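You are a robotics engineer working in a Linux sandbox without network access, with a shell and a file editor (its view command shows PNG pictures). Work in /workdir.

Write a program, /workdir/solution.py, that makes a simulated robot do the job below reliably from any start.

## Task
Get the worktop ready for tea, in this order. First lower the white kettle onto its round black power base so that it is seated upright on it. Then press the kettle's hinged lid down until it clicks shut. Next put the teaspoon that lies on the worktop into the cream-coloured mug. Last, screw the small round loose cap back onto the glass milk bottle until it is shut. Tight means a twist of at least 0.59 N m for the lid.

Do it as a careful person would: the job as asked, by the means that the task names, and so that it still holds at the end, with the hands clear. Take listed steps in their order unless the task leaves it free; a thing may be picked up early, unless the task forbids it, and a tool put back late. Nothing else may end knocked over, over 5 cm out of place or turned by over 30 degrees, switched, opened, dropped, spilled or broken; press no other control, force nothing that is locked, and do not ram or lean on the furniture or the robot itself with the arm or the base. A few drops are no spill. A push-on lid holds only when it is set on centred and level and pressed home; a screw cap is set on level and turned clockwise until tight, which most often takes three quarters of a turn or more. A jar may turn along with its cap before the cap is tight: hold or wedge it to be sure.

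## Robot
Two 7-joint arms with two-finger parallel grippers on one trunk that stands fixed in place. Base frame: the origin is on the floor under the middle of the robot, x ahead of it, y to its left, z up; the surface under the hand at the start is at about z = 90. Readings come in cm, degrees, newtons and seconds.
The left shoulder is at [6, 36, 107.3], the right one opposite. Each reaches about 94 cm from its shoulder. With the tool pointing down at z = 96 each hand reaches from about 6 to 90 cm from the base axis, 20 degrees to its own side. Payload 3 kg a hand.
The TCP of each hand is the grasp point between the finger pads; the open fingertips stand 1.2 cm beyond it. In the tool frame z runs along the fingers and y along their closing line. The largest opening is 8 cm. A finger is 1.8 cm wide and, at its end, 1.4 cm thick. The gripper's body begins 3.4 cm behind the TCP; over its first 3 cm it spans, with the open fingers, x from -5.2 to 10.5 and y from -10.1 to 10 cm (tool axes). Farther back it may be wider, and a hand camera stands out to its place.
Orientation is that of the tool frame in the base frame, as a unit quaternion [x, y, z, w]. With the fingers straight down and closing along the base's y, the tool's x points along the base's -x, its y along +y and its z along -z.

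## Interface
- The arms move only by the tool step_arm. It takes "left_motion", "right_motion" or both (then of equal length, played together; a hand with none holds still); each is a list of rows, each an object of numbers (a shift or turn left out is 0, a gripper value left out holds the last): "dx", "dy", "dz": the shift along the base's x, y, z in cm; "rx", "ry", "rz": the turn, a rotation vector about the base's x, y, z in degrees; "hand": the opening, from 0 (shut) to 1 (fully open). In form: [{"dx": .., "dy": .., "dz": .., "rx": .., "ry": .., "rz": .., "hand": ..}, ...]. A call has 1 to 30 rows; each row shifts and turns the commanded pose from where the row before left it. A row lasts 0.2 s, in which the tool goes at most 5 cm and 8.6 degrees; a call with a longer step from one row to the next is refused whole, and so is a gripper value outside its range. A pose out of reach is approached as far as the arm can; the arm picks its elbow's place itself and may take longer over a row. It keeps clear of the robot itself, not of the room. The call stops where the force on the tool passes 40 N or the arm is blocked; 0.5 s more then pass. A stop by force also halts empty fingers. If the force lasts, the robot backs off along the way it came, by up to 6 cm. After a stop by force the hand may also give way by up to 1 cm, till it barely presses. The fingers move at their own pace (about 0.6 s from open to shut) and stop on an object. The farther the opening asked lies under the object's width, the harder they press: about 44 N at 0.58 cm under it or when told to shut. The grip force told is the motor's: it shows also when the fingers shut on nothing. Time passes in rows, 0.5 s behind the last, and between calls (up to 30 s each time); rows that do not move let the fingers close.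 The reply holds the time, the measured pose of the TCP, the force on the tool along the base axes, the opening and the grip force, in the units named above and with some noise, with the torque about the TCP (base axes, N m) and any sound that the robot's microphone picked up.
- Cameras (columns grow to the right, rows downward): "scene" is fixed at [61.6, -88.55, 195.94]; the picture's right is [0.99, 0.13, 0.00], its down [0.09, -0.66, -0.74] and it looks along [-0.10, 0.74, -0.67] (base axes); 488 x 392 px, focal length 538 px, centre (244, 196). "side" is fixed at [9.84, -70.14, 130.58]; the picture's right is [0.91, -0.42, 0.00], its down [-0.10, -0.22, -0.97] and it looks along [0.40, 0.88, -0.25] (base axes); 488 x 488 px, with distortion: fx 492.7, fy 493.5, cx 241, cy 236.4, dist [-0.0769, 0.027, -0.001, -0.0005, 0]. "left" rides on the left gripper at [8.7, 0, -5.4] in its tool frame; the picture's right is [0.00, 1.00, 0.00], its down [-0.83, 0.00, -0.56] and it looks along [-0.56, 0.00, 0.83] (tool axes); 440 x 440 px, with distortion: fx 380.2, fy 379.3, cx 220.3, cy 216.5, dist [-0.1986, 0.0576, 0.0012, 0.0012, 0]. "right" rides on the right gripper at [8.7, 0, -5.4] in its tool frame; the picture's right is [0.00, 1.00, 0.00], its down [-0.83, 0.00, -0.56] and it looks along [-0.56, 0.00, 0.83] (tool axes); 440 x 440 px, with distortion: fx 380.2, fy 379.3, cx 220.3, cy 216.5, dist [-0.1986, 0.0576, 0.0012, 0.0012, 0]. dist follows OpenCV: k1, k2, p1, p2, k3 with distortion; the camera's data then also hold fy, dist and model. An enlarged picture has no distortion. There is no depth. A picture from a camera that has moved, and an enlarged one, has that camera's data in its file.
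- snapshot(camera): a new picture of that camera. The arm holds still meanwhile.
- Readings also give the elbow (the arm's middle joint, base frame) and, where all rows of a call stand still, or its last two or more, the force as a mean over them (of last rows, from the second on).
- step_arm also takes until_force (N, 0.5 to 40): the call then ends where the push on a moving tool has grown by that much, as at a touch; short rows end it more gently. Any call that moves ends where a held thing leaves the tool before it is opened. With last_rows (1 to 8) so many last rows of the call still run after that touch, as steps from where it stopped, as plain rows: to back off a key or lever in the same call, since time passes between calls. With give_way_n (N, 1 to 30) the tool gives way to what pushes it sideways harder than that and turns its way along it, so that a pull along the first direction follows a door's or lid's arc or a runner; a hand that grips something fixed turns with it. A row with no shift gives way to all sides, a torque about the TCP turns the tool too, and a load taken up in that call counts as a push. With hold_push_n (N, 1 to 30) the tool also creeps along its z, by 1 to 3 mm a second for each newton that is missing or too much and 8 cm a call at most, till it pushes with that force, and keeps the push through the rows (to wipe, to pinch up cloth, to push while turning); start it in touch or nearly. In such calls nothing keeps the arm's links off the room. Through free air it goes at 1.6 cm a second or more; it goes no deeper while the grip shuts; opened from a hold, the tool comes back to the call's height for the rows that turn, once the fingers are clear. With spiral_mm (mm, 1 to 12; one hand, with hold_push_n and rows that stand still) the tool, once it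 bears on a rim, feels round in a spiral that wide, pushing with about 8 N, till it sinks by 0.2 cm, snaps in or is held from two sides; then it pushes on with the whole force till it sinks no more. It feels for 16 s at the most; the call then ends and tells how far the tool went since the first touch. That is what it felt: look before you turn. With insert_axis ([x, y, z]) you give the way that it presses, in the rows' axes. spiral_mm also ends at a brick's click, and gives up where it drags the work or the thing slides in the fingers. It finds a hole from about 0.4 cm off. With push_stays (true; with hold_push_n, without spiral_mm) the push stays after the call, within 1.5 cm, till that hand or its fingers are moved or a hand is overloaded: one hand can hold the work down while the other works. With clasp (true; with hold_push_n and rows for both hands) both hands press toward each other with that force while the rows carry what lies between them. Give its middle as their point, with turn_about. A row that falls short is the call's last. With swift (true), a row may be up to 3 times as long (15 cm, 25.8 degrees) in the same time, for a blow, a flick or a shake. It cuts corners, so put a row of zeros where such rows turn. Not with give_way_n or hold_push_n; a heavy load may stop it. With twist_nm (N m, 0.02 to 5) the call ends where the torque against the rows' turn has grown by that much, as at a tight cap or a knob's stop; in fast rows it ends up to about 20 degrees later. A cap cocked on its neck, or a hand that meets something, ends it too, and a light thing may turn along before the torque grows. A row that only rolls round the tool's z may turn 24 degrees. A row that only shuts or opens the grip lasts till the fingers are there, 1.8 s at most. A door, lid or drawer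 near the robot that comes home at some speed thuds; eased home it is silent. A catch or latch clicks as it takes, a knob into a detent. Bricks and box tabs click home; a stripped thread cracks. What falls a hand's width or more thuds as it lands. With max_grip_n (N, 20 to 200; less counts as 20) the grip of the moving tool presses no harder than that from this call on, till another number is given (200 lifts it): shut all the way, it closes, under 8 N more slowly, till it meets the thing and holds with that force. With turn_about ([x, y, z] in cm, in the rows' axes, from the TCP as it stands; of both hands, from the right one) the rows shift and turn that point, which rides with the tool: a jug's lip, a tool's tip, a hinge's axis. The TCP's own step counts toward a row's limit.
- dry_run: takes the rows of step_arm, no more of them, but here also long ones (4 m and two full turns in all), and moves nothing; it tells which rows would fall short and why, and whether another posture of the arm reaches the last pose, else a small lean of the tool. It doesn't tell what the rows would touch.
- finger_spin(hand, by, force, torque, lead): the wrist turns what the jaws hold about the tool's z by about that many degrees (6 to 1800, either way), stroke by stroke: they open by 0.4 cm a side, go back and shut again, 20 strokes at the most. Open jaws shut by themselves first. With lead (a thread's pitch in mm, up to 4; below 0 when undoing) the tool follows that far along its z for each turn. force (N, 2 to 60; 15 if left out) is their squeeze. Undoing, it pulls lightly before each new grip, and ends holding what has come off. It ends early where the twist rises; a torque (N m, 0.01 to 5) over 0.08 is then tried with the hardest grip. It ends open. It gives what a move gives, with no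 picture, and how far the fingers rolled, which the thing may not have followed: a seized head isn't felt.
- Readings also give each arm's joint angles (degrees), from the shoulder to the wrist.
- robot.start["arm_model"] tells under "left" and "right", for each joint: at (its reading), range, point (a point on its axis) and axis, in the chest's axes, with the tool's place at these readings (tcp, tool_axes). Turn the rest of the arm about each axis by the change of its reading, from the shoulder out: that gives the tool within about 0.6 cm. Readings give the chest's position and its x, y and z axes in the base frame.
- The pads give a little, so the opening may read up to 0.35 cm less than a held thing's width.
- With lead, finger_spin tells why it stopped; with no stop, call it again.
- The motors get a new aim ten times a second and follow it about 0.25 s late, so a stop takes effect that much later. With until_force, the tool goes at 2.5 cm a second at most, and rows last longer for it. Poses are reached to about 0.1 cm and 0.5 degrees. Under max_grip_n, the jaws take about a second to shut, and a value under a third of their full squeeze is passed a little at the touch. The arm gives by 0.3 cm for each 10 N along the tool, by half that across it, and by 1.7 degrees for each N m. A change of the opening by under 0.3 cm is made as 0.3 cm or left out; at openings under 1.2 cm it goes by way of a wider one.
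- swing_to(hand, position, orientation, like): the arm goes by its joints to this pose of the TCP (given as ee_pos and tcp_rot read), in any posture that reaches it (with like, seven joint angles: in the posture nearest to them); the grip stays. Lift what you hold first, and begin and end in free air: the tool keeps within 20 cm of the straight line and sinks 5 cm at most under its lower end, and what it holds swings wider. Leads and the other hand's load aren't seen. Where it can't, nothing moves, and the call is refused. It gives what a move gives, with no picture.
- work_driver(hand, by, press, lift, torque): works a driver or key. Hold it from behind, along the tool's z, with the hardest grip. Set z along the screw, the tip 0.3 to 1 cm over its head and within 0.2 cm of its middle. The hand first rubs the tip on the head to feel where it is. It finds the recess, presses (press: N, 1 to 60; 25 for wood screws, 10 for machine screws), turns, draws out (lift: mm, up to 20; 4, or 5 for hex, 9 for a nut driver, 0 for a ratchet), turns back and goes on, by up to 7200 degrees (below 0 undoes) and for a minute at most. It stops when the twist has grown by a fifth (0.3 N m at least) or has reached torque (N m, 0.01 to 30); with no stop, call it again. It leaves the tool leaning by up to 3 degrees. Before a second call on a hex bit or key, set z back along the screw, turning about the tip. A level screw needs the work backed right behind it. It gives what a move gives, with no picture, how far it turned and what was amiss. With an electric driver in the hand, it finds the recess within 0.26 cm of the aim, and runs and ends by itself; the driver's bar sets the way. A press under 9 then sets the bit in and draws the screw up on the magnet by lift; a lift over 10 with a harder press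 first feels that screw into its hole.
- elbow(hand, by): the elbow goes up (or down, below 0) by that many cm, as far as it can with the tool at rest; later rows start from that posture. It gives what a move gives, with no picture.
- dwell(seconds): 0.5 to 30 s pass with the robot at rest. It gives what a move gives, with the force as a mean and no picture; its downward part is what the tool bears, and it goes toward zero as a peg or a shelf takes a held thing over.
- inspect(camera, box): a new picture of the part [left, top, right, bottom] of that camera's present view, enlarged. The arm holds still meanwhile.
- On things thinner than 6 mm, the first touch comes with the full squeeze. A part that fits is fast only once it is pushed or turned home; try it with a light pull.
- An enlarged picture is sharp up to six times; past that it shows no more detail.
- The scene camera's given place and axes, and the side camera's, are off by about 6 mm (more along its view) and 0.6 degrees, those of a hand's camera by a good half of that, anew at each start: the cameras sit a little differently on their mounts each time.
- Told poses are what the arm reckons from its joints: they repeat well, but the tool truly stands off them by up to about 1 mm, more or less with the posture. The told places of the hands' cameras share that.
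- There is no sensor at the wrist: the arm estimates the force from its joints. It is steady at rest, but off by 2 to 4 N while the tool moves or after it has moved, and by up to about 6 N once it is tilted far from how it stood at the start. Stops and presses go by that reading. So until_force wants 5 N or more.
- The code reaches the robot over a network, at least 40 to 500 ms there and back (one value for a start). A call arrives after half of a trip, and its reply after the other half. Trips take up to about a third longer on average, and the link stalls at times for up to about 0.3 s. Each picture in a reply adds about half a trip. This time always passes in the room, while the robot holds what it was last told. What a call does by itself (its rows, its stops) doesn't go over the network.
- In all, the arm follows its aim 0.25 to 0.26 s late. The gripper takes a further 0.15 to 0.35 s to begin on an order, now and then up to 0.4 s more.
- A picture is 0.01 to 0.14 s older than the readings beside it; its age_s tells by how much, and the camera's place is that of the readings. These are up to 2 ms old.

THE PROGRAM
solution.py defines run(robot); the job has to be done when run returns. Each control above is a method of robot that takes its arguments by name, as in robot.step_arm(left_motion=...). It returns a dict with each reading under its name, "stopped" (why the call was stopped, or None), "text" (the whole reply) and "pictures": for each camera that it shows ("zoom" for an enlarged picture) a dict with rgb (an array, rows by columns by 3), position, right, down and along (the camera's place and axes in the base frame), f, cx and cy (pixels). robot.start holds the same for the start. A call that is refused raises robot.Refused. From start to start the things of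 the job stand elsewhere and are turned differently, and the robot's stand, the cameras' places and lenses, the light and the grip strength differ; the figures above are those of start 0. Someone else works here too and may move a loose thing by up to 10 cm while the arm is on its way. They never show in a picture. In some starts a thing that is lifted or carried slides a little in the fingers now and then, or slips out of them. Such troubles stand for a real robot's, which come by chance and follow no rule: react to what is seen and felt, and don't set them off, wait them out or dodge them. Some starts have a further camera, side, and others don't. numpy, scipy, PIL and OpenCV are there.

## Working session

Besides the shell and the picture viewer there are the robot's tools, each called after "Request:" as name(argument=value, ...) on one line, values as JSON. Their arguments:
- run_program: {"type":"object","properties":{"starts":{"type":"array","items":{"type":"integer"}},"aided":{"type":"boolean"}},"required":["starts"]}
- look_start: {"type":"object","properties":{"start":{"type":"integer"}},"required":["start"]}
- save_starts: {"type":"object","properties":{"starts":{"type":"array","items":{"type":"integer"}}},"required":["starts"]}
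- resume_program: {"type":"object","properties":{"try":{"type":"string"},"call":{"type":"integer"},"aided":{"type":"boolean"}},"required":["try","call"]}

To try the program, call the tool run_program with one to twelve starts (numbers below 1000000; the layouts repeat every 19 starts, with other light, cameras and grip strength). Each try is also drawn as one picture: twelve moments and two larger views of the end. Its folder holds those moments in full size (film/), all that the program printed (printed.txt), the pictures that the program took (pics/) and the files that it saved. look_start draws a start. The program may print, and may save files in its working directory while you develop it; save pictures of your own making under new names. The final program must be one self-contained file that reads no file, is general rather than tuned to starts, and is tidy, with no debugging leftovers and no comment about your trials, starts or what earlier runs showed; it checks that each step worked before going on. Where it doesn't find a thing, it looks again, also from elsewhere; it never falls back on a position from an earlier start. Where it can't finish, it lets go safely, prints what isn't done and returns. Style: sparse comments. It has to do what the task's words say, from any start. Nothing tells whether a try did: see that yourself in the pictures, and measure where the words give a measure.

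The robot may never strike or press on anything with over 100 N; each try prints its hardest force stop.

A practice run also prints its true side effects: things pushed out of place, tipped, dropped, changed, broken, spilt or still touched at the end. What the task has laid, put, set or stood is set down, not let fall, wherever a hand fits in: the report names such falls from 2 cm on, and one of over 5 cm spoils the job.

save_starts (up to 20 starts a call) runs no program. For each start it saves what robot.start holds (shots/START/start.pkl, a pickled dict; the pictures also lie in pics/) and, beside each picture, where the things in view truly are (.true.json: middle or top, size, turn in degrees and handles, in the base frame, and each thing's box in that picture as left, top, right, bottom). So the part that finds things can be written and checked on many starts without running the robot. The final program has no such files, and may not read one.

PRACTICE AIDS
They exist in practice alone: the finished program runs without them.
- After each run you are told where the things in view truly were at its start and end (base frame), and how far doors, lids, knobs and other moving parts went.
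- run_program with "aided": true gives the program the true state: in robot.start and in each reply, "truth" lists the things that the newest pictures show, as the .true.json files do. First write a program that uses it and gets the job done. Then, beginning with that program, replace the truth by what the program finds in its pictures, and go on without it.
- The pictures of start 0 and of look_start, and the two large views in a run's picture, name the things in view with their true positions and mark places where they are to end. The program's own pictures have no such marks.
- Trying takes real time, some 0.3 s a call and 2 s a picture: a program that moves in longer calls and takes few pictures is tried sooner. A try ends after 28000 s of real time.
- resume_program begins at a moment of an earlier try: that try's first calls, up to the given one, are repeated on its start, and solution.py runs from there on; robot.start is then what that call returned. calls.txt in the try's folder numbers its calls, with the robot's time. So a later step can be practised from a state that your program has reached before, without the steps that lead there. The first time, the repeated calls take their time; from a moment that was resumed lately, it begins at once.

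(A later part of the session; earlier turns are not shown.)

```bash
cd /workdir; cat src/a_head.py src/b_arm.py
```

```text
"""Tea things: seat the kettle, shut its lid, put the teaspoon in the mug, cap the milk bottle.

Lengths are in cm, angles in degrees, forces in N. Poses are 4 x 4 matrices in the robot's base
frame, and most helpers take whole batches of them.
"""
import itertools
from collections import namedtuple
from contextlib import contextmanager, suppress

import cv2
import numpy as np
from numpy.linalg import inv
from scipy import ndimage
from scipy.spatial import KDTree
from scipy.spatial.transform import Rotation

TOP = 90.0
AHEAD, LEFT, UP = np.eye(3)
HANDS = ("left", "right")
RNG = np.random.default_rng(1)


class Trouble(Exception):
    """A step did not go as planned."""


# ---------------------------------------------------------------- geometry

def norm(v):
    return np.sqrt(np.einsum("...i,...i", v, v))


def unit(v):
    v = np.asarray(v, float)
    return v / np.maximum(norm(v), 1e-9)[..., None]


def xyz(x, y, z):
    return np.stack(np.broadcast_arrays(x, y, z), -1).astype(float)


def heading(angle):
    return xyz(np.cos(np.radians(angle)), np.sin(np.radians(angle)), 0)


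def bearing(v):
    return np.degrees(np.arctan2(v[..., 1], v[..., 0]))


def wrap(angle):
    return (angle + 180.0) % 360.0 - 180.0


def level(v, z=0.0):
    return xyz(v[..., 0], v[..., 1], z)


def spin(vector):
    """Rotation matrix of a rotation vector."""
    angle = np.radians(norm(vector))[..., None, None]
    cross = np.cross(np.eye(3), unit(vector)[..., None, :])
    return np.eye(3) + np.sin(angle) * cross + (1 - np.cos(angle)) * (cross @ cross)


def turn(axis, angle):
    return spin(np.asarray(angle, float)[..., None] * axis)


def turn_between(a, b):
    """Rotation vector that takes the orientation of pose a to that of pose b."""
    m = b[..., :3, :3] @ np.swapaxes(a[..., :3, :3], -1, -2)
    sine = xyz(m[..., 2, 1] - m[..., 1, 2], m[..., 0, 2] - m[..., 2, 0], m[..., 1, 0] - m[..., 0, 1])
    return unit(sine) * np.degrees(np.arctan2(norm(sine), np.einsum("...ii", m) - 1))[..., None]


def frame(position=(0, 0, 0), axes=np.eye(3)):
    T = np.zeros(np.broadcast_shapes(np.shape(position)[:-1], axes.shape[:-2]) + (4, 4))
    T[..., :3, :3], T[..., :3, 3], T[..., 3, 3] = axes, position, 1
    return T


def upright(position, yaw=0.0):
    return frame(position, turn(UP, yaw))


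def place(T):
    return T[..., :3, 3]


def yaw_of(T):
    return bearing(T[..., :3, 0])


def apply(T, points):
    """Points (..., n, 3) or one point, taken out of the frames T."""
    points = np.asarray(points, float)
    moved = points @ np.swapaxes(T[..., :3, :3], -1, -2)
    return moved + (place(T) if points.ndim == 1 else place(T)[..., None, :])


def shifted(T, by):
    return frame(place(T) + by, T[..., :3, :3])


def lifted(T, height):
    return shifted(T, xyz(0, 0, height))


def backed(T, distance):
    return shifted(T, -np.asarray(distance)[..., None] * T[..., :3, 2])


def tool_pose(position, azimuth, lean=0.0, roll=0.0):
    """Fingers lean from straight down toward the azimuth; at roll 0 the camera is on the underside."""
    return frame(position, turn(UP, azimuth) @ turn(LEFT, 180 - np.asarray(lean)) @ turn(UP, roll))


def blend(a, b, count):
    """Poses (..., count, 4, 4) on the straight way from a, which is left out, to b."""
    part = np.arange(1, count + 1)[:, None] / count
    return frame(place(a)[..., None, :] + part * (place(b) - place(a))[..., None, :],
                 spin(part * turn_between(a, b)[..., None, :]) @ a[..., None, :3, :3])


def chain(first, *legs):
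    """A path from the first pose through legs (pose, count of steps)."""
    parts = [first[..., None, :, :]]
    for goal, count in legs:
        parts.append(blend(parts[-1][..., -1, :, :], goal, count))
    batch = np.broadcast_shapes(*(part.shape[:-3] for part in parts))
    return np.concatenate([np.broadcast_to(part, batch + part.shape[-3:]) for part in parts], -3)


def resample(path, step, angle, ease=0):
    """Poses along a path, at most step and angle apart, with some slower ones at either end."""
    shifts, turns = np.diff(place(path), axis=0), turn_between(path[:-1], path[1:])
    marks = np.r_[0, np.cumsum(np.maximum(norm(shifts) / step, norm(turns) / angle) + 1e-6)]
    rows = np.arange(int(np.ceil(marks[-1])) + ease)
    speed = np.minimum(np.minimum(rows + 1, len(rows) - rows), ease + 1)
    at = np.interp(np.cumsum(speed) / speed.sum() * marks[-1], marks, np.arange(len(marks)))
    leg = np.minimum(at.astype(int), len(shifts) - 1)
    part = (at - leg)[:, None]
    return frame(place(path)[leg] + part * shifts[leg], spin(part * turns[leg]) @ path[leg, :3, :3])


def spacing(a, b):
    """Distances between all points of a and all points of b."""
    square = (a * a).sum(-1)[..., None] + (b * b).sum(-1)[..., None, :] - 2 * a @ np.swapaxes(b, -1, -2)
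    return np.sqrt(np.maximum(square, 0))


def polyline(corners, step):
    """Evenly spread points along a line through the corners; further columns are interpolated too."""
    corners = np.array(corners, float)
    marks = np.r_[0, np.cumsum(norm(np.diff(corners[:, :3], axis=0)))]
    at = np.linspace(0, marks[-1], int(marks[-1] / step) + 2)
    return np.stack([np.interp(at, marks, column) for column in corners.T], -1)


def draw(low, high, count):
    return RNG.uniform(low, high, count)


# ---------------------------------------------------------------- the arms

# Balls (joint, x, y, z, radius) that cover the right arm at zero readings, from its shoulder.
LINK_BALLS = np.array([
    (1, 0, -7.5, 0, 6.0), (1, 0, -2, -6, 6.5), (1, 0, 0, -14, 6.5), (1, 0, 0, -24, 8.0),
    (2, 0, 7.5, 0, 6.0), (2, 0, 3, 6, 6.5), (2, 0, 0, 13, 6.2), (2, 0, 0, 19, 6.2),
    (3, 1, 1, 25, 6.2), (3, 5, 3.5, 29, 6.0), (3, 8.2, 6, 31.6, 5.8),
    (4, 8.2, -6, 31.6, 5.8), (4, 8.2, 0, 31.6, 5.8), (4, 4, -3.5, 35, 6.0), (4, 0.3, -0.5, 40, 6.2),
    (5, 0, 0.5, 47, 6.2), (5, 0, 5, 52, 4.8), (5, 0, 7.7, 57, 3.8), (5, 0, 8.7, 62.5, 4.0),
    (5, 0, 8.2, 70, 5.2), (5, 0, 3, 70, 5.5),
    (6, 0, -1, 70, 5.2), (6, -8.8, 0, 66, 5.0), (6, -7.5, 0, 71, 5.4), (7, -8.8, 0, 77, 4.8)], float)
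# Balls (x, y, z, radius) in the tool frame: hand body, wrist buttons, camera and its mount.
HAND_BALLS = np.array(
    [(0, y, -5.6, 2.2) for y in np.linspace(-8.2, 8.2, 7)]
    + [(0, y, -8.0, 3.0) for y in np.linspace(-7.6, 7.6, 5)]
    + [(0, 6.2, -12.2, 3.0), (0, -6.2, -12.2, 3.0), (9.0, 0, -5.8, 2.0), (6.0, 0, -7.8, 1.4)]
    + [(-4.0, y, z, 1.5) for y in (-1.0, 1.0) for z in (-5.6, -7.6)], float)
LINKS, BODY = len(LINK_BALLS), len(LINK_BALLS) + len(HAND_BALLS)
REST = np.array([0.0, -32.0, 0.0, 105.0, 0.0, 100.0, 0.0])
STRAIGHTEST_ELBOW = 35.0  # nearer to full stretch, a tool pose no longer settles the posture


def finger_balls(opening):
    """The fingers, and the room that they close through."""
    return np.array([(0, s * (opening / 2 + y), z, r) for s in (-1, 0, 1)
                     for y, z, r in ((0.7, 0.3, 1.0), (1.2, -2.0, 1.4))], float)


class Arm:
    """Kinematics of one arm, for many postures at once."""

    def __init__(self, model, chest, mirrored):
        self.low, self.high = np.array(model["range"], float).T
        self.low[3] = STRAIGHTEST_ELBOW
        self.axes = unit(model["axis"])
        self.points = np.array(model["point"], float) + chest
        self.shoulder = self.points[0].copy()
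        tcp = frame(np.array(model["tcp"]) + chest, Rotation.from_matrix(np.array(model["tool_axes"]).T).as_matrix())
        links = self.links(-np.array(model["at"], float)[None])[0]
        self.axes = np.einsum("jab,jb->ja", links[:, :3, :3], self.axes)
        self.points = np.array([apply(T, p) for T, p in zip(links, self.points)])
        self.tcp = links[6] @ tcp
        self.ball_link = LINK_BALLS[:, 0].astype(int) - 1
        self.ball_place = LINK_BALLS[:, 1:4] * [1, -1 if mirrored else 1, 1] + self.shoulder
        stock = RNG.uniform(np.maximum(self.low + 8, -150), np.minimum(self.high - 8, 195), (100000, 7))
        poses = np.concatenate([self.pose(part) for part in np.split(stock, 20)])
        useful = (np.abs(place(poses)[:, 2] - TOP - 25) < 35) & (place(poses)[:, 0] > -10) & (poses[:, 2, 2] < 0.4)
        self.stock, self.index = stock[useful], KDTree(np.c_[place(poses), 20 * poses[:, :3, 2]][useful])

    def links(self, q):
        K = np.cross(np.eye(3), self.axes[:, None, :])
        twist = frame(-(K @ self.points[..., None])[..., 0], K)
        twist[:, 3, 3] = 0
        a = np.radians(q)[..., None, None]
        T = np.eye(4) + np.sin(a) * twist + (1 - np.cos(a)) * (twist @ twist)
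        for j in range(1, 7):
            T[:, j] = T[:, j - 1] @ T[:, j]
        return T

    def pose(self, q):
        return self.links(np.reshape(q, (-1, 7)))[:, 6].reshape(np.shape(q)[:-1] + (4, 4)) @ self.tcp

    def solve(self, goals, q, rounds=30, damping=0.05):
        """Damped least squares from the postures q; gives the postures and which of them arrived."""
        q, busy = np.array(q, float), np.arange(len(q))
        for _ in range(rounds):
            links = self.links(q[busy])
            tool = links[:, 6] @ self.tcp
            miss = np.c_[(place(goals[busy]) - place(tool)) / 30, np.radians(turn_between(tool, goals[busy]))]
            far = norm(miss) > 1.5e-3
            busy, links, tool, miss = busy[far], links[far], tool[far], miss[far]
            if not len(busy):
                break
            axes = (links[..., :3, :3] @ self.axes[..., None])[..., 0]
            points = (links[..., :3, :3] @ self.points[..., None])[..., 0] + place(links)
            Jt = np.concatenate([np.cross(axes, place(tool)[:, None] - points) / 30, axes], -1)
            miss *= np.minimum(1, 0.6 / norm(miss))[:, None]
            step = Jt @ np.linalg.solve(Jt.transpose(0, 2, 1) @ Jt + damping ** 2 * np.eye(6), miss[..., None])
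            q[busy] = np.clip(q[busy] + np.degrees(step[..., 0]), self.low, self.high)
        return q, ~np.isin(np.arange(len(q)), busy)

    def seeds(self, goals):
        """For each goal, one of the stored postures that bring the tool near it."""
        near = self.index.query(np.c_[place(goals), 20 * goals[:, :3, 2]], 12)[1]
        q = self.stock[near[np.arange(len(goals)), RNG.integers(0, 12, len(goals))]]
        poses, middle = self.pose(q), (self.low[6] + self.high[6]) / 2
        roll = bearing((inv(poses) @ goals)[:, :3, 0]) * np.sign(self.axes[6] @ self.tcp[:3, 2])
        q[:, 6] = np.clip(middle + wrap(q[:, 6] + roll - middle), self.low[6], self.high[6])
        return q

    def slack(self, q):
        return np.minimum(q - self.low, self.high - q).min(-1)

    def balls(self, q, riding):
        """Centres (posture, ball, xyz) and radii of the links' balls, then of those riding on the tool."""
        links = self.links(q)
        own = links[:, self.ball_link]
        centres = (own[..., :3, :3] @ self.ball_place[..., None])[..., 0] + place(own)
        return (np.concatenate([centres, apply(links[:, 6] @ self.tcp, riding[:, :3])], 1),
                np.r_[LINK_BALLS[:, 4], riding[:, 3]])


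# ---------------------------------------------------------------- obstacles and path planning

class Solid:
    """Boxes (three ranges), upright cylinders (x, y, radius, low, high) and balls (x, y, z, radius)."""

    def __init__(self, boxes=(), cylinders=(), balls=()):
        self.boxes = np.array(boxes, float).reshape(-1, 3, 2)
        self.cylinders = np.array(cylinders, float).reshape(-1, 5)
        self.balls = np.array(balls, float).reshape(-1, 4)
        hoops = [np.c_[[x, y, z] + (r - 1) * heading(np.arange(0, 360, 25)), np.ones(15)]
                 for x, y, r, low, high in self.cylinders for z in np.arange(low + 1, high, 3.0)]
        self.shell = np.vstack(hoops + [self.balls])
        corners = np.vstack([self.boxes[..., 0], self.boxes[..., 1], self.shell[:, :3] - self.shell[:, 3:] - 3,
                             self.shell[:, :3] + self.shell[:, 3:] + 3])
        self.bounds = corners.min(0) - 12, corners.max(0) + 12

    def distance(self, points):
        """Distance of points from the surface, negative inside; only near ones are told exactly."""
        result = np.full(points.shape[:-1], 20.0)
        near = ((points > self.bounds[0]) & (points < self.bounds[1])).all(-1)
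        points, best = points[near], result[near]
        for box in self.boxes:
            out = np.abs(points - box.mean(1)) - (box[:, 1] - box[:, 0]) / 2
            best = np.minimum(best, norm(np.maximum(out, 0)) + np.minimum(out.max(-1, initial=-99), 0))
        for x, y, radius, low, high in self.cylinders:
            side = np.hypot(points[:, 0] - x, points[:, 1] - y) - radius
            end = np.abs(points[:, 2] - (low + high) / 2) - (high - low) / 2
            best = np.minimum(best, np.hypot(side.clip(0), end.clip(0)) + np.minimum(np.maximum(side, end), 0))
        if len(self.balls):
            best = np.minimum(best, (spacing(points, self.balls[:, :3]) - self.balls[:, 3]).min(-1))
        result[near] = best
        return result


def distance_to(placed, points):
    """Distance of points from the nearest of some solids, each given as (pose, solid)."""
    return np.min([solid.distance(apply(inv(pose), points)) for pose, solid in placed], 0)


Plan = namedtuple("Plan", "index posture score")
Task = namedtuple("Task", "solid poses")


class Space:
    """The room that one arm and its hand have among the obstacles and over the worktop."""

    def __init__(self, arm, posture, obstacles, worktop, opening):
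        self.arm, self.posture, self.obstacles, self.worktop = arm, posture, obstacles, worktop
        self.riding, self.pits = np.vstack([HAND_BALLS, finger_balls(opening)]), []

    def laden(self, balls, pits):
        """Adds a small load, which is not to be taken into the pits."""
        self.riding, self.pits = np.vstack([self.riding, balls]), pits
        return self

    def gaps(self, centres, radii, body, task):
        """Least gap of balls; at a task only the first so many keep off the worktop and its thing.

        Gaps to these two count for more, as their places are known best."""
        least = (distance_to(self.obstacles, centres) - radii).min(-1)
        if task is not None:
            centres, radii = centres[..., :body, :], radii[:body]
            handled = (task.solid.distance(apply(inv(task.poses), centres)) - radii).min(-1)
            least = np.minimum(least, 2.5 * handled + 0.5)
        return np.minimum(least, 1.5 * (distance_to([self.worktop], centres) - radii).min(-1))

    def clearance(self, q, task=None):
        """Least gap for each posture; the arm's links count with an extra margin."""
        centres, radii = self.arm.balls(q.reshape(-1, 7), self.riding)
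        padded = radii + (np.arange(len(radii)) < LINKS)
        least = self.gaps(centres[:, 4:].reshape(q.shape[:-1] + (-1, 3)), padded[4:], BODY - 4, task)
        for near, far, margin in ((slice(0, 8), slice(19, None), 1.5), (slice(8, 19), slice(LINKS, None), -1.0)):
            own = spacing(centres[:, near], centres[:, far]) - radii[near, None] - radii[far]
            least = np.minimum(least, own.min((1, 2)).reshape(least.shape) - margin)
        if self.pits:
            least = np.minimum(least, distance_to(self.pits, centres[:, -1]).reshape(least.shape))
        return least

    def passable(self, paths, task, need=0.4):
        """The numbers of the paths along which the hand alone has room."""
        index = np.flatnonzero(norm(place(paths) - self.arm.shoulder).max(1) < 100)
        for step in RNG.permutation(paths.shape[1]):
            here = task and Task(task.solid, np.broadcast_to(task.poses, paths.shape)[index, step])
            centres = apply(paths[index, step], self.riding[:, :3])
            index = index[self.gaps(centres, self.riding[:, 3], len(HAND_BALLS), here) > need]
        return index

    def sift(self, paths, task=None, merit=0.0, tries=600, need=0.4, thrift=0.004):
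        """Ranks the tool paths (path, step) that the arm can follow, each with a posture to start in.

        A task gives the solid that is handled and its pose at every step. Thrift favours nearby postures."""
        index = self.passable(paths, task, need)
        if not len(index):
            return []
        index = np.resize(RNG.permutation(index), tries)
        q = self.arm.seeds(paths[index, 0])
        q[::4] = self.posture + RNG.normal(0, 12, q[::4].shape)
        q, fine = self.arm.solve(paths[index, 0], q)
        index, track, stride = index[fine], q[fine, None], np.zeros(fine.sum())
        for step in range(1, paths.shape[1]):
            q, fine = self.arm.solve(paths[index, step], track[:, -1], rounds=7, damping=0.02)
            stride = np.maximum(stride, np.abs(q - track[:, -1]).max(1, initial=0))
            fine &= stride < 28
            index, track, stride = index[fine], np.concatenate([track, q[:, None]], 1)[fine], stride[fine]
        if not len(index):
            return []
        gap = self.clearance(track, task and Task(task.solid, np.broadcast_to(task.poses, paths.shape)[index]))
        slack = self.arm.slack(track).min(1)
        score = (np.minimum(gap.min(1), 3) + 0.3 * np.minimum(gap, 4).mean(1) + 0.12 * np.minimum(slack, 18)
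                 - 0.05 * stride + np.broadcast_to(merit, len(paths))[index]
                 - thrift * norm(track[:, 0] - self.posture) - 0.003 * norm(track[:, 0, :5] - REST[:5]))
        fine = (gap.min(1) > need) & (slack > 4)
        return [Plan(index[i], track[i, 0], score[i]) for i in np.argsort(-score) if fine[i]]

    def route(self, goal, margin, rounds=700):
        """Postures that lead to the goal by straight joint moves (bidirectional RRT), or None."""
        start = self.posture
        ends = self.clearance(np.array([start, goal])) - 0.15

        def free(a, b):
            q = np.linspace(a, b, int(np.abs(b - a).max() / 2.0) + 2)
            need = np.minimum(ends[0] + margin * norm(q - start) / 30, ends[1] + margin * norm(q - goal) / 30)
            return (self.clearance(q) >= np.minimum(need, margin)).all()

        def grow(tree, target):
            nodes, parents = tree
            i = int(np.argmin(norm(np.array(nodes) - target)))
            way = target - nodes[i]
            new = nodes[i] + way * min(1.0, RNG.uniform(15, 70) / max(norm(way), 1e-6))
            if not free(nodes[i], new):
                return None
            nodes.append(new)
            parents.append(i)
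            return new

        def branch(tree):
            i, out = len(tree[0]) - 1, []
            while i >= 0:
                out.append(tree[0][i])
                i = tree[1][i]
            return out

        if free(start, goal):
            return [start, goal]
        trees = [([start], [-1]), ([goal], [-1])]
        for k in range(rounds):
            target = start + RNG.uniform() * (goal - start) + RNG.normal(0, 30 + 0.1 * k, 7)
            reached = new = grow(trees[k % 2], np.clip(target, self.arm.low + 4, self.arm.high - 4))
            while reached is not None:
                reached = grow(trees[1 - k % 2], new)
                if reached is not None and norm(reached - new) < 1e-6:
                    return self.shorten(branch(trees[0])[::-1] + branch(trees[1])[1:], free)
        return None

    @staticmethod
    def shorten(path, free):
        for _ in range(30):
            if len(path) < 3:
                break
            i, j = np.sort(RNG.choice(len(path) - 1, 2, replace=False))
            a, b = (path[k] + RNG.uniform() * (path[k + 1] - path[k]) for k in (i, j))
            if free(a, b):
                path = path[:i + 1] + [a, b] + path[j + 1:]
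        out, i = [path[0]], 0
        while i < len(path) - 1:
            i = next(j for j in range(len(path) - 1, i, -1) if j == i + 1 or free(path[i], path[j]))
            out.append(path[i])
        return out
```

```bash
cd /workdir; cat src/c_rig.py src/d_picture.py src/e_things.py
```

```text
# ---------------------------------------------------------------- the robot

def partner(hand):
    return HANDS[1 - HANDS.index(hand)]


class Rig:
    """The robot's controls, in poses and postures."""
    clicks = 0

    def __init__(self, robot):
        self.robot, self.read, self.arms, self.mounts = robot, dict(robot.start), {}, {}
        for hand in HANDS:
            data = self.read["pictures"][hand]
            self.arms[hand] = Arm(self.read["arm_model"][hand], np.array(self.read["chest position"]), hand == "left")
            self.mounts[hand] = true_mount(data, inv(self.pose(hand)) @ camera_pose(data), self.opening(hand))

    def call(self, name, **arguments):
        try:
            reply = getattr(self.robot, name)(**arguments)
        except self.robot.Refused as refusal:
            raise Trouble(f"{name} was refused: {refusal}") from refusal
        self.read.update(reply)
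        self.clicks += "click" in str(reply.get("heard"))
        return reply

    def pose(self, hand):
        return frame(self.read[hand + "_ee_pos"], Rotation.from_quat(self.read[hand + "_tcp_rot"]).as_matrix())

    def joints(self, hand):
        return np.array(self.read[hand + "_joint angles"], float)

    def opening(self, hand):
        return self.read[hand + "_gripper_width"]

    def twist(self, hand):
        return self.read[hand + "_wrist_torque"][2]

    def snapshot(self, hand):
        self.call("dwell", seconds=0.5)
        tool = self.pose(hand)
        picture = Picture(self.call("snapshot", camera=hand)["pictures"][hand], tool @ self.mounts[hand])
        for side in (-1, 1):
            picture.blank(apply(tool, (FINGER_HULL + [0, self.opening(hand) / 2, 0]) * [1, side, 1]))
        return picture

    def rows(self, hand, rows, **options):
        return self.call("step_arm", **{hand + "_motion": rows}, **options)

    def grip(self, hand, opening):
        self.rows(hand, [{"hand": opening / 8}, {}, {}], max_grip_n=200)

    def glide(self, hand, path, step=3.0, angle=7.0, ease=0, **options):
        """Takes the tool along a path of poses; tells why it was stopped, if it was."""
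        def rows_for(poses, slow):
            return np.concatenate([poses[:1], resample(poses, step, angle, slow)])

        path = rows_for(np.concatenate([self.pose(hand)[None], path.reshape(-1, 4, 4)]), 0)
        marks = np.linspace(0, len(path) - 1, -(-len(path) // (28 - ease)) + 1).astype(int)
        for a, b in itertools.pairwise(marks):
            poses = rows_for(path[a:b + 1], ease)
            changes = np.c_[np.diff(place(poses), axis=0), turn_between(poses[:-1], poses[1:])].round(4)
            rows = [dict(zip(("dx", "dy", "dz", "rx", "ry", "rz"), row)) for row in changes.tolist()]
            stopped = self.rows(hand, rows, **options)["stopped"]
            if stopped:
                return stopped
        return None

    def move(self, hand, path, *pace, **options):
        stopped = self.glide(hand, path, *pace, **options)
        if stopped or norm(place(self.pose(hand)) - place(path.reshape(-1, 4, 4)[-1])) > 1.5:
            raise Trouble(f"the {hand} hand did not get where it should: {stopped}")

    def roll(self, hand, angle, pace, **options):
        """Turns the tool about the upright through its TCP, and gives way a little to a push from the side."""
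        tool, push = self.pose(hand), level(np.array(self.read[hand + "_force"]))
        axes = turn(UP, np.linspace(0, angle, 9)[1:]) @ tool[:3, :3]
        self.move(hand, frame(place(tool) + 0.008 * push, axes), 1.0, pace, **options)

    def travel(self, hand, route):
        """Follows a route of postures in swings that each keep near their straight line."""
        arm = self.arms[hand]

        def straight(tips):
            return (norm(tips - np.linspace(tips[0], tips[-1], len(tips))).max() < 9
                    and tips[:, 2].min() > tips[[0, -1], 2].min() - 3)

        for a, b in itertools.pairwise(route):
            for count in itertools.count(int(np.abs(b - a).max() // 100) + 1):
                q = np.linspace(a, b, 8 * count + 1)
                if all(straight(place(arm.pose(q[8 * k:8 * k + 9]))) for k in range(count)):
                    break
            for stop, goal in zip(q[8::8], arm.pose(q[8::8])):
                reply = self.call("swing_to", hand=hand, position=place(goal).tolist(), like=stop.tolist(),
                                  orientation=Rotation.from_matrix(goal[:3, :3]).as_quat().tolist())
                meant, reached = arm.balls(np.array([stop, self.joints(hand)]), HAND_BALLS)[0]
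                if reply["stopped"] or norm(reached - meant).max() > 6:
                    raise Trouble(f"the {hand} arm left its way: {reply['stopped']}")


# ---------------------------------------------------------------- pictures

# Edges of a finger pad, as pairs of ends in the tool frame, with y counted from the pad's face.
PAD_EDGES = np.array([
    ((0.90, -0.045, 1.00), (0.90, 0.945, 1.02)), ((0.89, 1.003, 0.90), (0.89, 1.007, -0.51)),
    ((0.82, 0.909, -0.51), (-0.85, 0.901, -0.51)), ((-0.86, 0.888, -0.52), (-0.85, 0.092, -0.50)),
    ((-0.87, 0.060, -0.50), (-0.87, 0.048, 0.12)), ((-0.49, -0.111, 0.48), (0.01, -0.293, 0.54))])
FINGER_HULL = np.array([(x, y, z) for x in (-1.1, 1.1)
                        for y, z in ((-0.4, 1.2), (1.7, 1.2), (-0.4, -0.6), (1.3, -3), (3.2, -3))])


def sample(image, pixels):
    """Bilinear values of an image at pixels (..., 2)."""
    flat = pixels.reshape(-1, 2).astype(np.float32)
    padded = np.resize(flat, (len(flat) // 512 + 1, 512, 2))
    values = cv2.remap(image, padded, None, cv2.INTER_LINEAR, borderMode=cv2.BORDER_REPLICATE)
    return values.reshape((-1,) + image.shape[2:])[:len(flat)].reshape(pixels.shape[:-1] + image.shape[2:])


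def blur(image, sigma):
    return cv2.GaussianBlur(image, (0, 0), sigma)


def tensor(tones, sigma):
    """Squared gradients (xx, xy, yy) of an image without its soft shading, summed over the colours."""
    smooth = blur(tones[..., :3], sigma) - blur(tones[..., :3], 3 * sigma)
    gx, gy = (cv2.Scharr(smooth, cv2.CV_32F, *order, scale=sigma / 32) for order in ((1, 0), (0, 1)))
    return np.stack([(gx * gx).sum(-1), (gx * gy).sum(-1), (gy * gy).sum(-1)], -1)


def lattice(*steps, count=2):
    """Offsets on a regular grid; a step of zero leaves that axis out."""
    return np.array(list(itertools.product(*(np.arange(-count, count + 1) * s if s else [0.0] for s in steps))))


class Picture:
    """A picture with its camera's pose; its tones are log brightness, redness, blueness and roughness."""

    def __init__(self, data, pose):
        self.pose, self.eye = pose, place(pose)
        self.focal = np.array([data["f"], data.get("fy", data["f"])])
        self.centre = np.array([data["cx"], data["cy"]])
        self.lens = data.get("dist", [0.0] * 5)
        red, green, blue = np.log(np.moveaxis(data["rgb"], -1, 0).astype(np.float32) + 12)
        tones = np.stack([(red + 2 * green + blue) / 4, red - green, blue - (red + green) / 2], -1)
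        energy = tensor(tones, 1.0)[..., ::2].sum(-1)
        self.tones = np.dstack([tones, blur(energy / (energy + 0.016 ** 2), 1.0)])
        self.usable = np.pad(np.ones(np.array(red.shape) - 6, np.float32), 3)
        self.tensors = {}

    def pixels(self, points):
        local = (points - self.eye) @ self.pose[:3, :3]
        depth = np.maximum(local[..., 2], 0.01)
        x, y = local[..., 0] / depth, local[..., 1] / depth
        k1, k2, p1, p2, k3 = self.lens
        r2 = np.minimum(x * x + y * y, 1.5)
        gain = 1 + r2 * (k1 + r2 * (k2 + r2 * k3))
        bent = np.stack([x * gain + 2 * p1 * x * y + p2 * (r2 + 2 * x * x),
                         y * gain + 2 * p2 * x * y + p1 * (r2 + 2 * y * y)], -1)
        return np.clip(bent * self.focal + self.centre, -999, 1999)

    def scale(self, point):
        """Pixels to a centimetre at a point."""
        return self.focal[0] / norm(point - self.eye)

    def blank(self, corners):
        cv2.fillConvexPoly(self.usable, cv2.convexHull(self.pixels(corners).astype(np.int32)), 0)

    def colours(self, points):
        """Tones at points, and which of the points are in view."""
        pixels = self.pixels(points)
        return sample(self.tones, pixels), sample(self.usable, pixels)

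    def edges(self, points, tangents, width):
        """Squared gradient across and along curves at their points, and which points are in view."""
        sigma = min((0.9, 1.4, 2.2, 3.5, 5.5), key=lambda s: abs(s - width))
        if sigma not in self.tensors:
            self.tensors[sigma] = tensor(self.tones, sigma)
        pixels = self.pixels(points)
        u, v = np.moveaxis(unit(self.pixels(points + 0.05 * tangents) - pixels), -1, 0)
        xx, xy, yy = np.moveaxis(sample(self.tensors[sigma], pixels), -1, 0)
        along = np.maximum(xx * u * u + 2 * xy * u * v + yy * v * v, 0)
        return np.maximum(xx + yy - along, 0), along, sample(self.usable, pixels)

    def strength(self, poses, points, tangents, width):
        """How strong the edges are under curves set at each of the poses; made to be climbed."""
        across, _, seen = self.edges(apply(poses, points), tangents @ np.swapaxes(poses[..., :3, :3], -1, -2), width)
        return (np.log1p(across / 0.012 ** 2) * seen).sum(-1), seen.sum(-1)


def camera_pose(data):
    axes = np.array([data["right"], data["down"], data["along"]]).T
    return frame(data["position"], Rotation.from_matrix(axes).as_matrix())


def true_mount(data, mount, opening):
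    """Where a hand's camera really sits on the tool, from the finger pads in its picture."""
    ends = PAD_EDGES + [0, opening / 2, 0]
    ends = np.concatenate([ends, ends * [1, -1, 1]])
    lines = [polyline(pair, 0.12)[1:-1] for pair in ends]
    points = np.vstack(lines)
    tangents = np.vstack([np.tile(unit(b - a), (len(line), 1)) for (a, b), line in zip(ends, lines)])
    for step, count in ((0.13, 6), (0.06, 2), (0.03, 2), (0.012, 2)):
        offsets = lattice(step, step, 1.7 * step, 5 * step * (count == 2), count=count)
        trials = mount @ upright(offsets[:, :3], offsets[:, 3])
        total, seen = Picture(data, mount).strength(mount @ inv(trials), points, tangents, 25 * step + 0.6)
        mount = trials[np.argmax(total / (seen + 10))]
    return mount


class Chart:
    """Level sections through the room as the pictures show them, on a grid around a pose."""

    def __init__(self, pictures, pose, extents, density):
        self.pictures, self.pose, self.density = pictures, pose, density
        self.x, self.y = np.meshgrid(*(np.arange(-extent, extent, 1 / density) for extent in extents))
        self.sections = {}

    def section(self, height):
        """Edge directions (cosine and sine of twice the normal's angle) summed over the pictures, and their count."""
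        if height not in self.sections:
            points, total = apply(self.pose, xyz(self.x, self.y, height)), 0
            for picture in self.pictures:
                tones, seen = picture.colours(points)
                xx, xy, yy = np.moveaxis(tensor(tones, 1.0), -1, 0)
                energy = xx + yy + 0.015 ** 2
                total = total + np.array([xx - yy, 2 * xy, energy]) / energy * cv2.erode(seen, np.ones((5, 5)))
            self.sections[height] = total
        return self.sections[height]


# ---------------------------------------------------------------- what the things look like

ALL, NEAR, FAR = (0, 1), (1, 0), (-1, 0)


def arc(radius, z, facing=ALL, start=0, stop=360):
    """Rows (point, tangent, normal) of a level ring; it shows where the normal faces the eye."""
    radial = heading(np.arange(start, stop, np.clip(25 / radius, 5, 10)))
    return np.c_[radius * radial + z * UP, np.cross(UP, radial), facing[0] * radial + facing[1] * UP]


def stroke(corners, step=0.5):
    points = polyline(corners, step)
    return np.c_[points, unit(np.gradient(points, axis=0)), np.zeros_like(points)]


def disc(radius, z, centre=(0, 0)):
    return np.vstack([[*centre, z] + r * radius * heading(np.arange(0, 360, step)) for r, step in ((0.5, 60), (1, 30))])


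class Outline:
    """Fixed curves, and the contours of round walls (radius, z) and of tubes (x, y, z, radius)."""

    def __init__(self, curves, walls=(), tubes=()):
        self.curves = np.vstack(curves)
        self.walls = [stroke([(r, 0, z) for r, z in wall], 0.6) for wall in walls]
        self.tubes = [polyline(tube, 0.6) for tube in tubes]

    def trace(self, eye):
        """Points and tangents of the edges that an eye at this place sees."""
        points, tangents, normals = np.split(self.curves, 3, 1)
        shown = ((eye - points) * normals).sum(-1) >= 0
        parts = [(points[shown], tangents[shown])]
        for wall, side in itertools.product(self.walls, (-1, 1)):
            radius, z, slope = wall[:, 0], wall[:, 2], wall[:, 3] / wall[:, 5]
            cosine = (radius + slope * (eye[2] - z)) / norm(eye[:2])
            radial = heading(bearing(eye) + side * np.degrees(np.arccos(cosine.clip(-1, 1))))
            shown = np.abs(cosine) < 0.95
            parts.append((level(radius[:, None] * radial, z)[shown], unit(slope[:, None] * radial + UP)[shown]))
        for tube, side in itertools.product(self.tubes, (-1, 1)):
            along, sight = unit(np.gradient(tube[:, :3], axis=0)), unit(tube[:, :3] - eye)
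            across = np.cross(along, sight)
            shown = norm(across) > 0.45
            parts.append(((tube[:, :3] + side * tube[:, 3:] * unit(across))[shown], along[shown]))
        return [np.vstack(column) for column in zip(*parts)]


# A mark says how the tones at some points differ from the worktop's: their weighted sum should lie
# nearer to the second of its levels than to the first.
Mark = namedtuple("Mark", "points weights levels")
DARK, BLUE, RED, YELLOW, ROUGH = (-1, 0, 0, 0), (0, -0.5, 1, 0), (0, 1, 0, 0), (0, -1.2, -1.5, 0), (0, 0, 0, 1)
BUSY, PLAIN = (ROUGH, (0.1, 0.5)), (ROUGH, (0.6, 0.2))

# A kind of thing, in a frame at the middle of its foot. Its keys are level curves to search for.
Kind = namedtuple("Kind", "solid outline keys marks turns")


def lid_frame(angle):
    """The kettle lid's frame, at the middle of its underside, when it stands open by the angle."""
    return frame(HINGE, turn(LEFT, angle)) @ frame(-level(HINGE))


def kettle_kind(lid_angle):
    handle = [(7.0, 17.85), (9.5, 18.1), (11.55, 17.3), (12.35, 15.7), (12.55, 7.6), (11.2, 4.8), (8.4, 3.9)]
    handle = [(x, 0, z, 1.15) for x, z in handle]
    lid, is_open = lid_frame(lid_angle), lid_angle > 45
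    plate = apply(lid, np.vstack([disc(5.0, 0.3), disc(2.0, 0.5), [KNOB - 0.8 * UP]]))
    switch = [(*(r * heading(-60))[:2], 2.3, 1.5) for r in (9.3, 11.3)]
    solid = Solid(cylinders=[(0, 0, 7.9, 0, 6), (0, 0, 7.4, 6, 12), (0, 0, 6.8, 12, 19.7)],
                  balls=[*polyline(handle, 1.6), *[(*point, 1.3) for point in plate], *switch, (-6.8, 0, 18.6, 1.3)])
    brim = arc(5.85, 0.1, (0, 0), 20, 340)
    curves = [np.c_[apply(lid, brim[:, :3]), brim[:, 3:6] @ lid[:3, :3].T, brim[:, 6:]],
              arc(7.87, 1.9, (1, 0.09)), arc(6.0, 19.17, NEAR)]
    curves += [arc(5.85, 19.5, ALL, 25, 140), arc(5.85, 19.5, ALL, 220, 335)] * is_open
    marks = [Mark(part, DARK, (0.25, 0.8)) for part in (polyline(handle, 1.0)[1:-1, :3], apply(lid, disc(4.5, 0.3)))]
    outline = Outline(curves, [[(7.75, 2), (7.15, 8), (6.05, 18.5)]], [handle])
    return Kind(solid, outline, [arc(5.85, 19.5 if is_open else 20.0)], marks, True)


def mug_kind(with_spoon):
    handle = [(x, 0, z, 0.65) for x, z in ((4.3, 7.8), (5.7, 7.9), (6.8, 6.9), (7.0, 4.6), (4.3, 2.1))]
    spoon_room = [(*point, 0.45) for r, z in ((4.5, 11), (5.2, 13.5)) for point in arc(r, z)[::4, :3]]
    solid = Solid(cylinders=[(0, 0, 4.0, 0, 9.6)],
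                  balls=[*polyline(handle, 1.2) + [0, 0, 0, 0.3], *spoon_room * with_spoon])
    outline = Outline([arc(3.9, 9.4), arc(3.55, 9.4), arc(3.8, 0.2, NEAR)], [[(3.9, 0.8), (3.9, 9)]], [handle])
    marks = [Mark(disc(3.0, 8.5), YELLOW, (0.04, 0.12)), Mark(polyline(handle, 0.5)[2:-3, :3], YELLOW, (0, 0.06))]
    return Kind(solid, outline, [arc(3.7, 9.5)], marks, True)


def bottle_kind(capped):
    solid = Solid(cylinders=[(0, 0, 3.6, 0, 10), (0, 0, 3.0, 10, 14), (0, 0, 2.3, 14, 19.2)])
    top = [arc(2.1, 19.15), arc(1.6, 19.05), arc(2.15, 18.0, NEAR)] if capped else [arc(1.8, 18.7), arc(1.9, 17.25)]
    wall = [(3.6, 0.8), (3.62, 8.3), (3.25, 10.5), (2.62, 13), (1.9, 16.5)]
    marks = [Mark(disc(1.8, 11), (0.2, -0.5, 1, 0), (-0.02, 0.04)), Mark(arc(1.9, 18.3)[:, :3], *BUSY)]
    return Kind(solid, Outline([*top, arc(2.6, 13), arc(3.5, 0.15, NEAR)], [wall]), [arc(1.9, 18.2)], marks, False)


def cap_kind():
    marks = [Mark(disc(1.9, 1.1), BLUE, (0, 0.08)), Mark(disc(1.9, 1.1), *BUSY), Mark(arc(3.8, 0)[:, :3], *PLAIN)]
    outline = Outline([arc(2.1, 1.1), arc(1.6, 1.05), arc(2.17, 0.02, NEAR)])
    return Kind(Solid(cylinders=[(0, 0, 2.2, 0, 1.2)]), outline, [arc(2.15, 0.8)], marks, False)


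def spoon_kind():
    half = np.array([(-6.95, 0.15, 0.15), (-6.3, 0.42, 0.25), (-3, 0.3, 0.65), (0, 0.2, 1.05), (1.9, 0.15, 1.2)])
    handle = np.vstack([stroke(half * [1, side, 1], 0.45) for side in (-1, 1)])
    normals, radii = heading(np.arange(5, 360, 10)), np.array([2.15, 1.45, 0])
    bowl = np.c_[[4.8, 0, 0.9] + radii * unit(radii * normals), np.cross(UP, normals), 0 * normals]
    solid = Solid(balls=[(x, 0, 0.7, 0.7) for x in range(-6, 3)] + [(4.5, 0, 0.7, 1.5), (6, 0, 0.7, 1.1)])
    flanks = [[(-8.5, 0, 0), (-7, 1.8 * s, 0), (1, 1.8 * s, 0), (4.5, 3 * s, 0), (8.5, 0, 0)] for s in (-1, 1)]
    marks = [Mark(disc(1.1, 0.7, (4.8, 0)), *BUSY), Mark(handle[:, :3] * [1, 0, 1], *BUSY),
             Mark(np.vstack([polyline(flank, 1.0) for flank in flanks]), *PLAIN)]
    return Kind(solid, Outline([handle, bowl]), [handle, bowl], marks, True)


def slab_kind(x, y, radius, height, blueness):
    """A thing with a rounded oblong top, whose corners have their centres at x and y."""
    corners = np.array([(x, y, height), (-x, y, height), (-x, -y, height), (x, -y, height)])
    rim = np.vstack([corner + radius * heading(np.linspace(0, 90, 6) + 90 * k) for k, corner in enumerate(corners)])
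    rim = stroke(np.vstack([rim, rim[:1]]), 1.0)
    solid = Solid([[(-x - a, x + a), (-y - b, y + b), (0, height + 0.3)] for a, b in ((radius, 0), (0, radius))],
                  [(*corner[:2], radius, 0, height + 0.3) for corner in corners])
    return Kind(solid, Outline([rim]), [rim], [Mark(rim[::3, :3] * [0.92, 0.92, 1], BLUE, blueness)], False)


HINGE, KNOB = np.array([6.2, 0, 19.9]), np.array([-1.3, 0, 2.7])
SPOON_GRIP, SPOON_TIP = np.array([-3.6, 0, 0.58]), np.array([7.0, 0, 1.0])
SPOON_BOWL = np.vstack([stroke([(x, side * y, z) for x, y, z in (
    (1.6, 0.17, 1.2), (2.3, 0.3, 1.12), (2.75, 0.62, 1.0), (3.4, 1.15, 0.9), (4.4, 1.45, 0.85), (5.5, 1.35, 0.9),
    (6.5, 0.85, 1.0), (6.95, 0.15, 1.0))], 0.15) for side in (-1, 1)])
SPOON_KEEL = stroke([(x, 0, z) for x, z in (
    (1.6, 1.12), (2.1, 1.0), (2.45, 0.65), (2.9, 0.33), (3.6, 0.08), (4.6, 0), (5.7, 0.15), (6.95, 0.95))], 0.06)
KINDS = {
    "basin": slab_kind(8.5, 10.2, 8.0, 14.2, (0.25, 0.75)),
    "scale": slab_kind(8.9, 6.3, 2.2, 1.7, (0.03, 0.09)),
    "timer": Kind(Solid(cylinders=[(0, 0, 3.3, 0, 6.2)]), Outline([arc(3.1, 5.3)]), [arc(3.1, 5.3)],
                  [Mark(disc(2.2, 5.9), RED, (0.25, 0.75))], False),
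    "kettle": kettle_kind(82),
    "base": Kind(Solid(cylinders=[(0, 0, 9.1, 0, 2.4)]), Outline([arc(8.95, 2.25), arc(7.9, 1.65), arc(9, 0.1, NEAR)]),
                 [arc(9.0, 1.8)], [Mark(disc(7.0, 1.7), DARK, (0.3, 0.9))], False),
    "mug": mug_kind(False),
    "bottle": bottle_kind(False),
    "cap": cap_kind(),
    "spoon": spoon_kind(),
}

# The room's frame lies on the worktop in the corner, with x toward the back wall and y toward the left one.
DEPTH = 72.6
FURNITURE = Solid([
    [(0, 50), (-300, 50), (-90, 200)], [(-300, 50), (0, 50), (-90, 200)],           # walls
    [(-33, 0), (-170, -55), (52, 200)], [(-29, 0), (-170, -55), (50, 200)],         # cupboard and its light
    [(-38, 0), (-170, -86), (56, 200)], [(-21, 0), (-62, 0), (58, 200)],            # its handles, shelf
    [(-10, 0), (-62, 0), (41, 200)], [(-3.5, 0), (-38.5, -34.5), (12, 21)],         # brackets, plug
    [(-22, 0), (-80, -46), (0, 17)], [(-52, 0), (-170, -110), (0, 16)]])            # crockery, draining rack
WORKTOP = Solid([[(-DEPTH - 1, 0), (-300, 0), (-90, 0.5)], [(-300, 0), (-300, 0), (-90, -8)]])
BRINK = Solid([[(-300, -DEPTH), (-300, 0), (-90, 200)]])
OVER_BASIN = Solid([[(-16, 16), (-18, 18), (0, 200)]])
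ROOM_EDGES = Outline([stroke(ends, 2.0) for ends in (
    [(-DEPTH, -105, 0), (-DEPTH, 0, 0), (-1, 0, 0)], [(-0.5, -50, 0), (-0.5, 0, 0)], [(0, -50, 0.9), (0, 0, 0.9)],
    [(0, 0, 1), (0, 0, 35)])])
```

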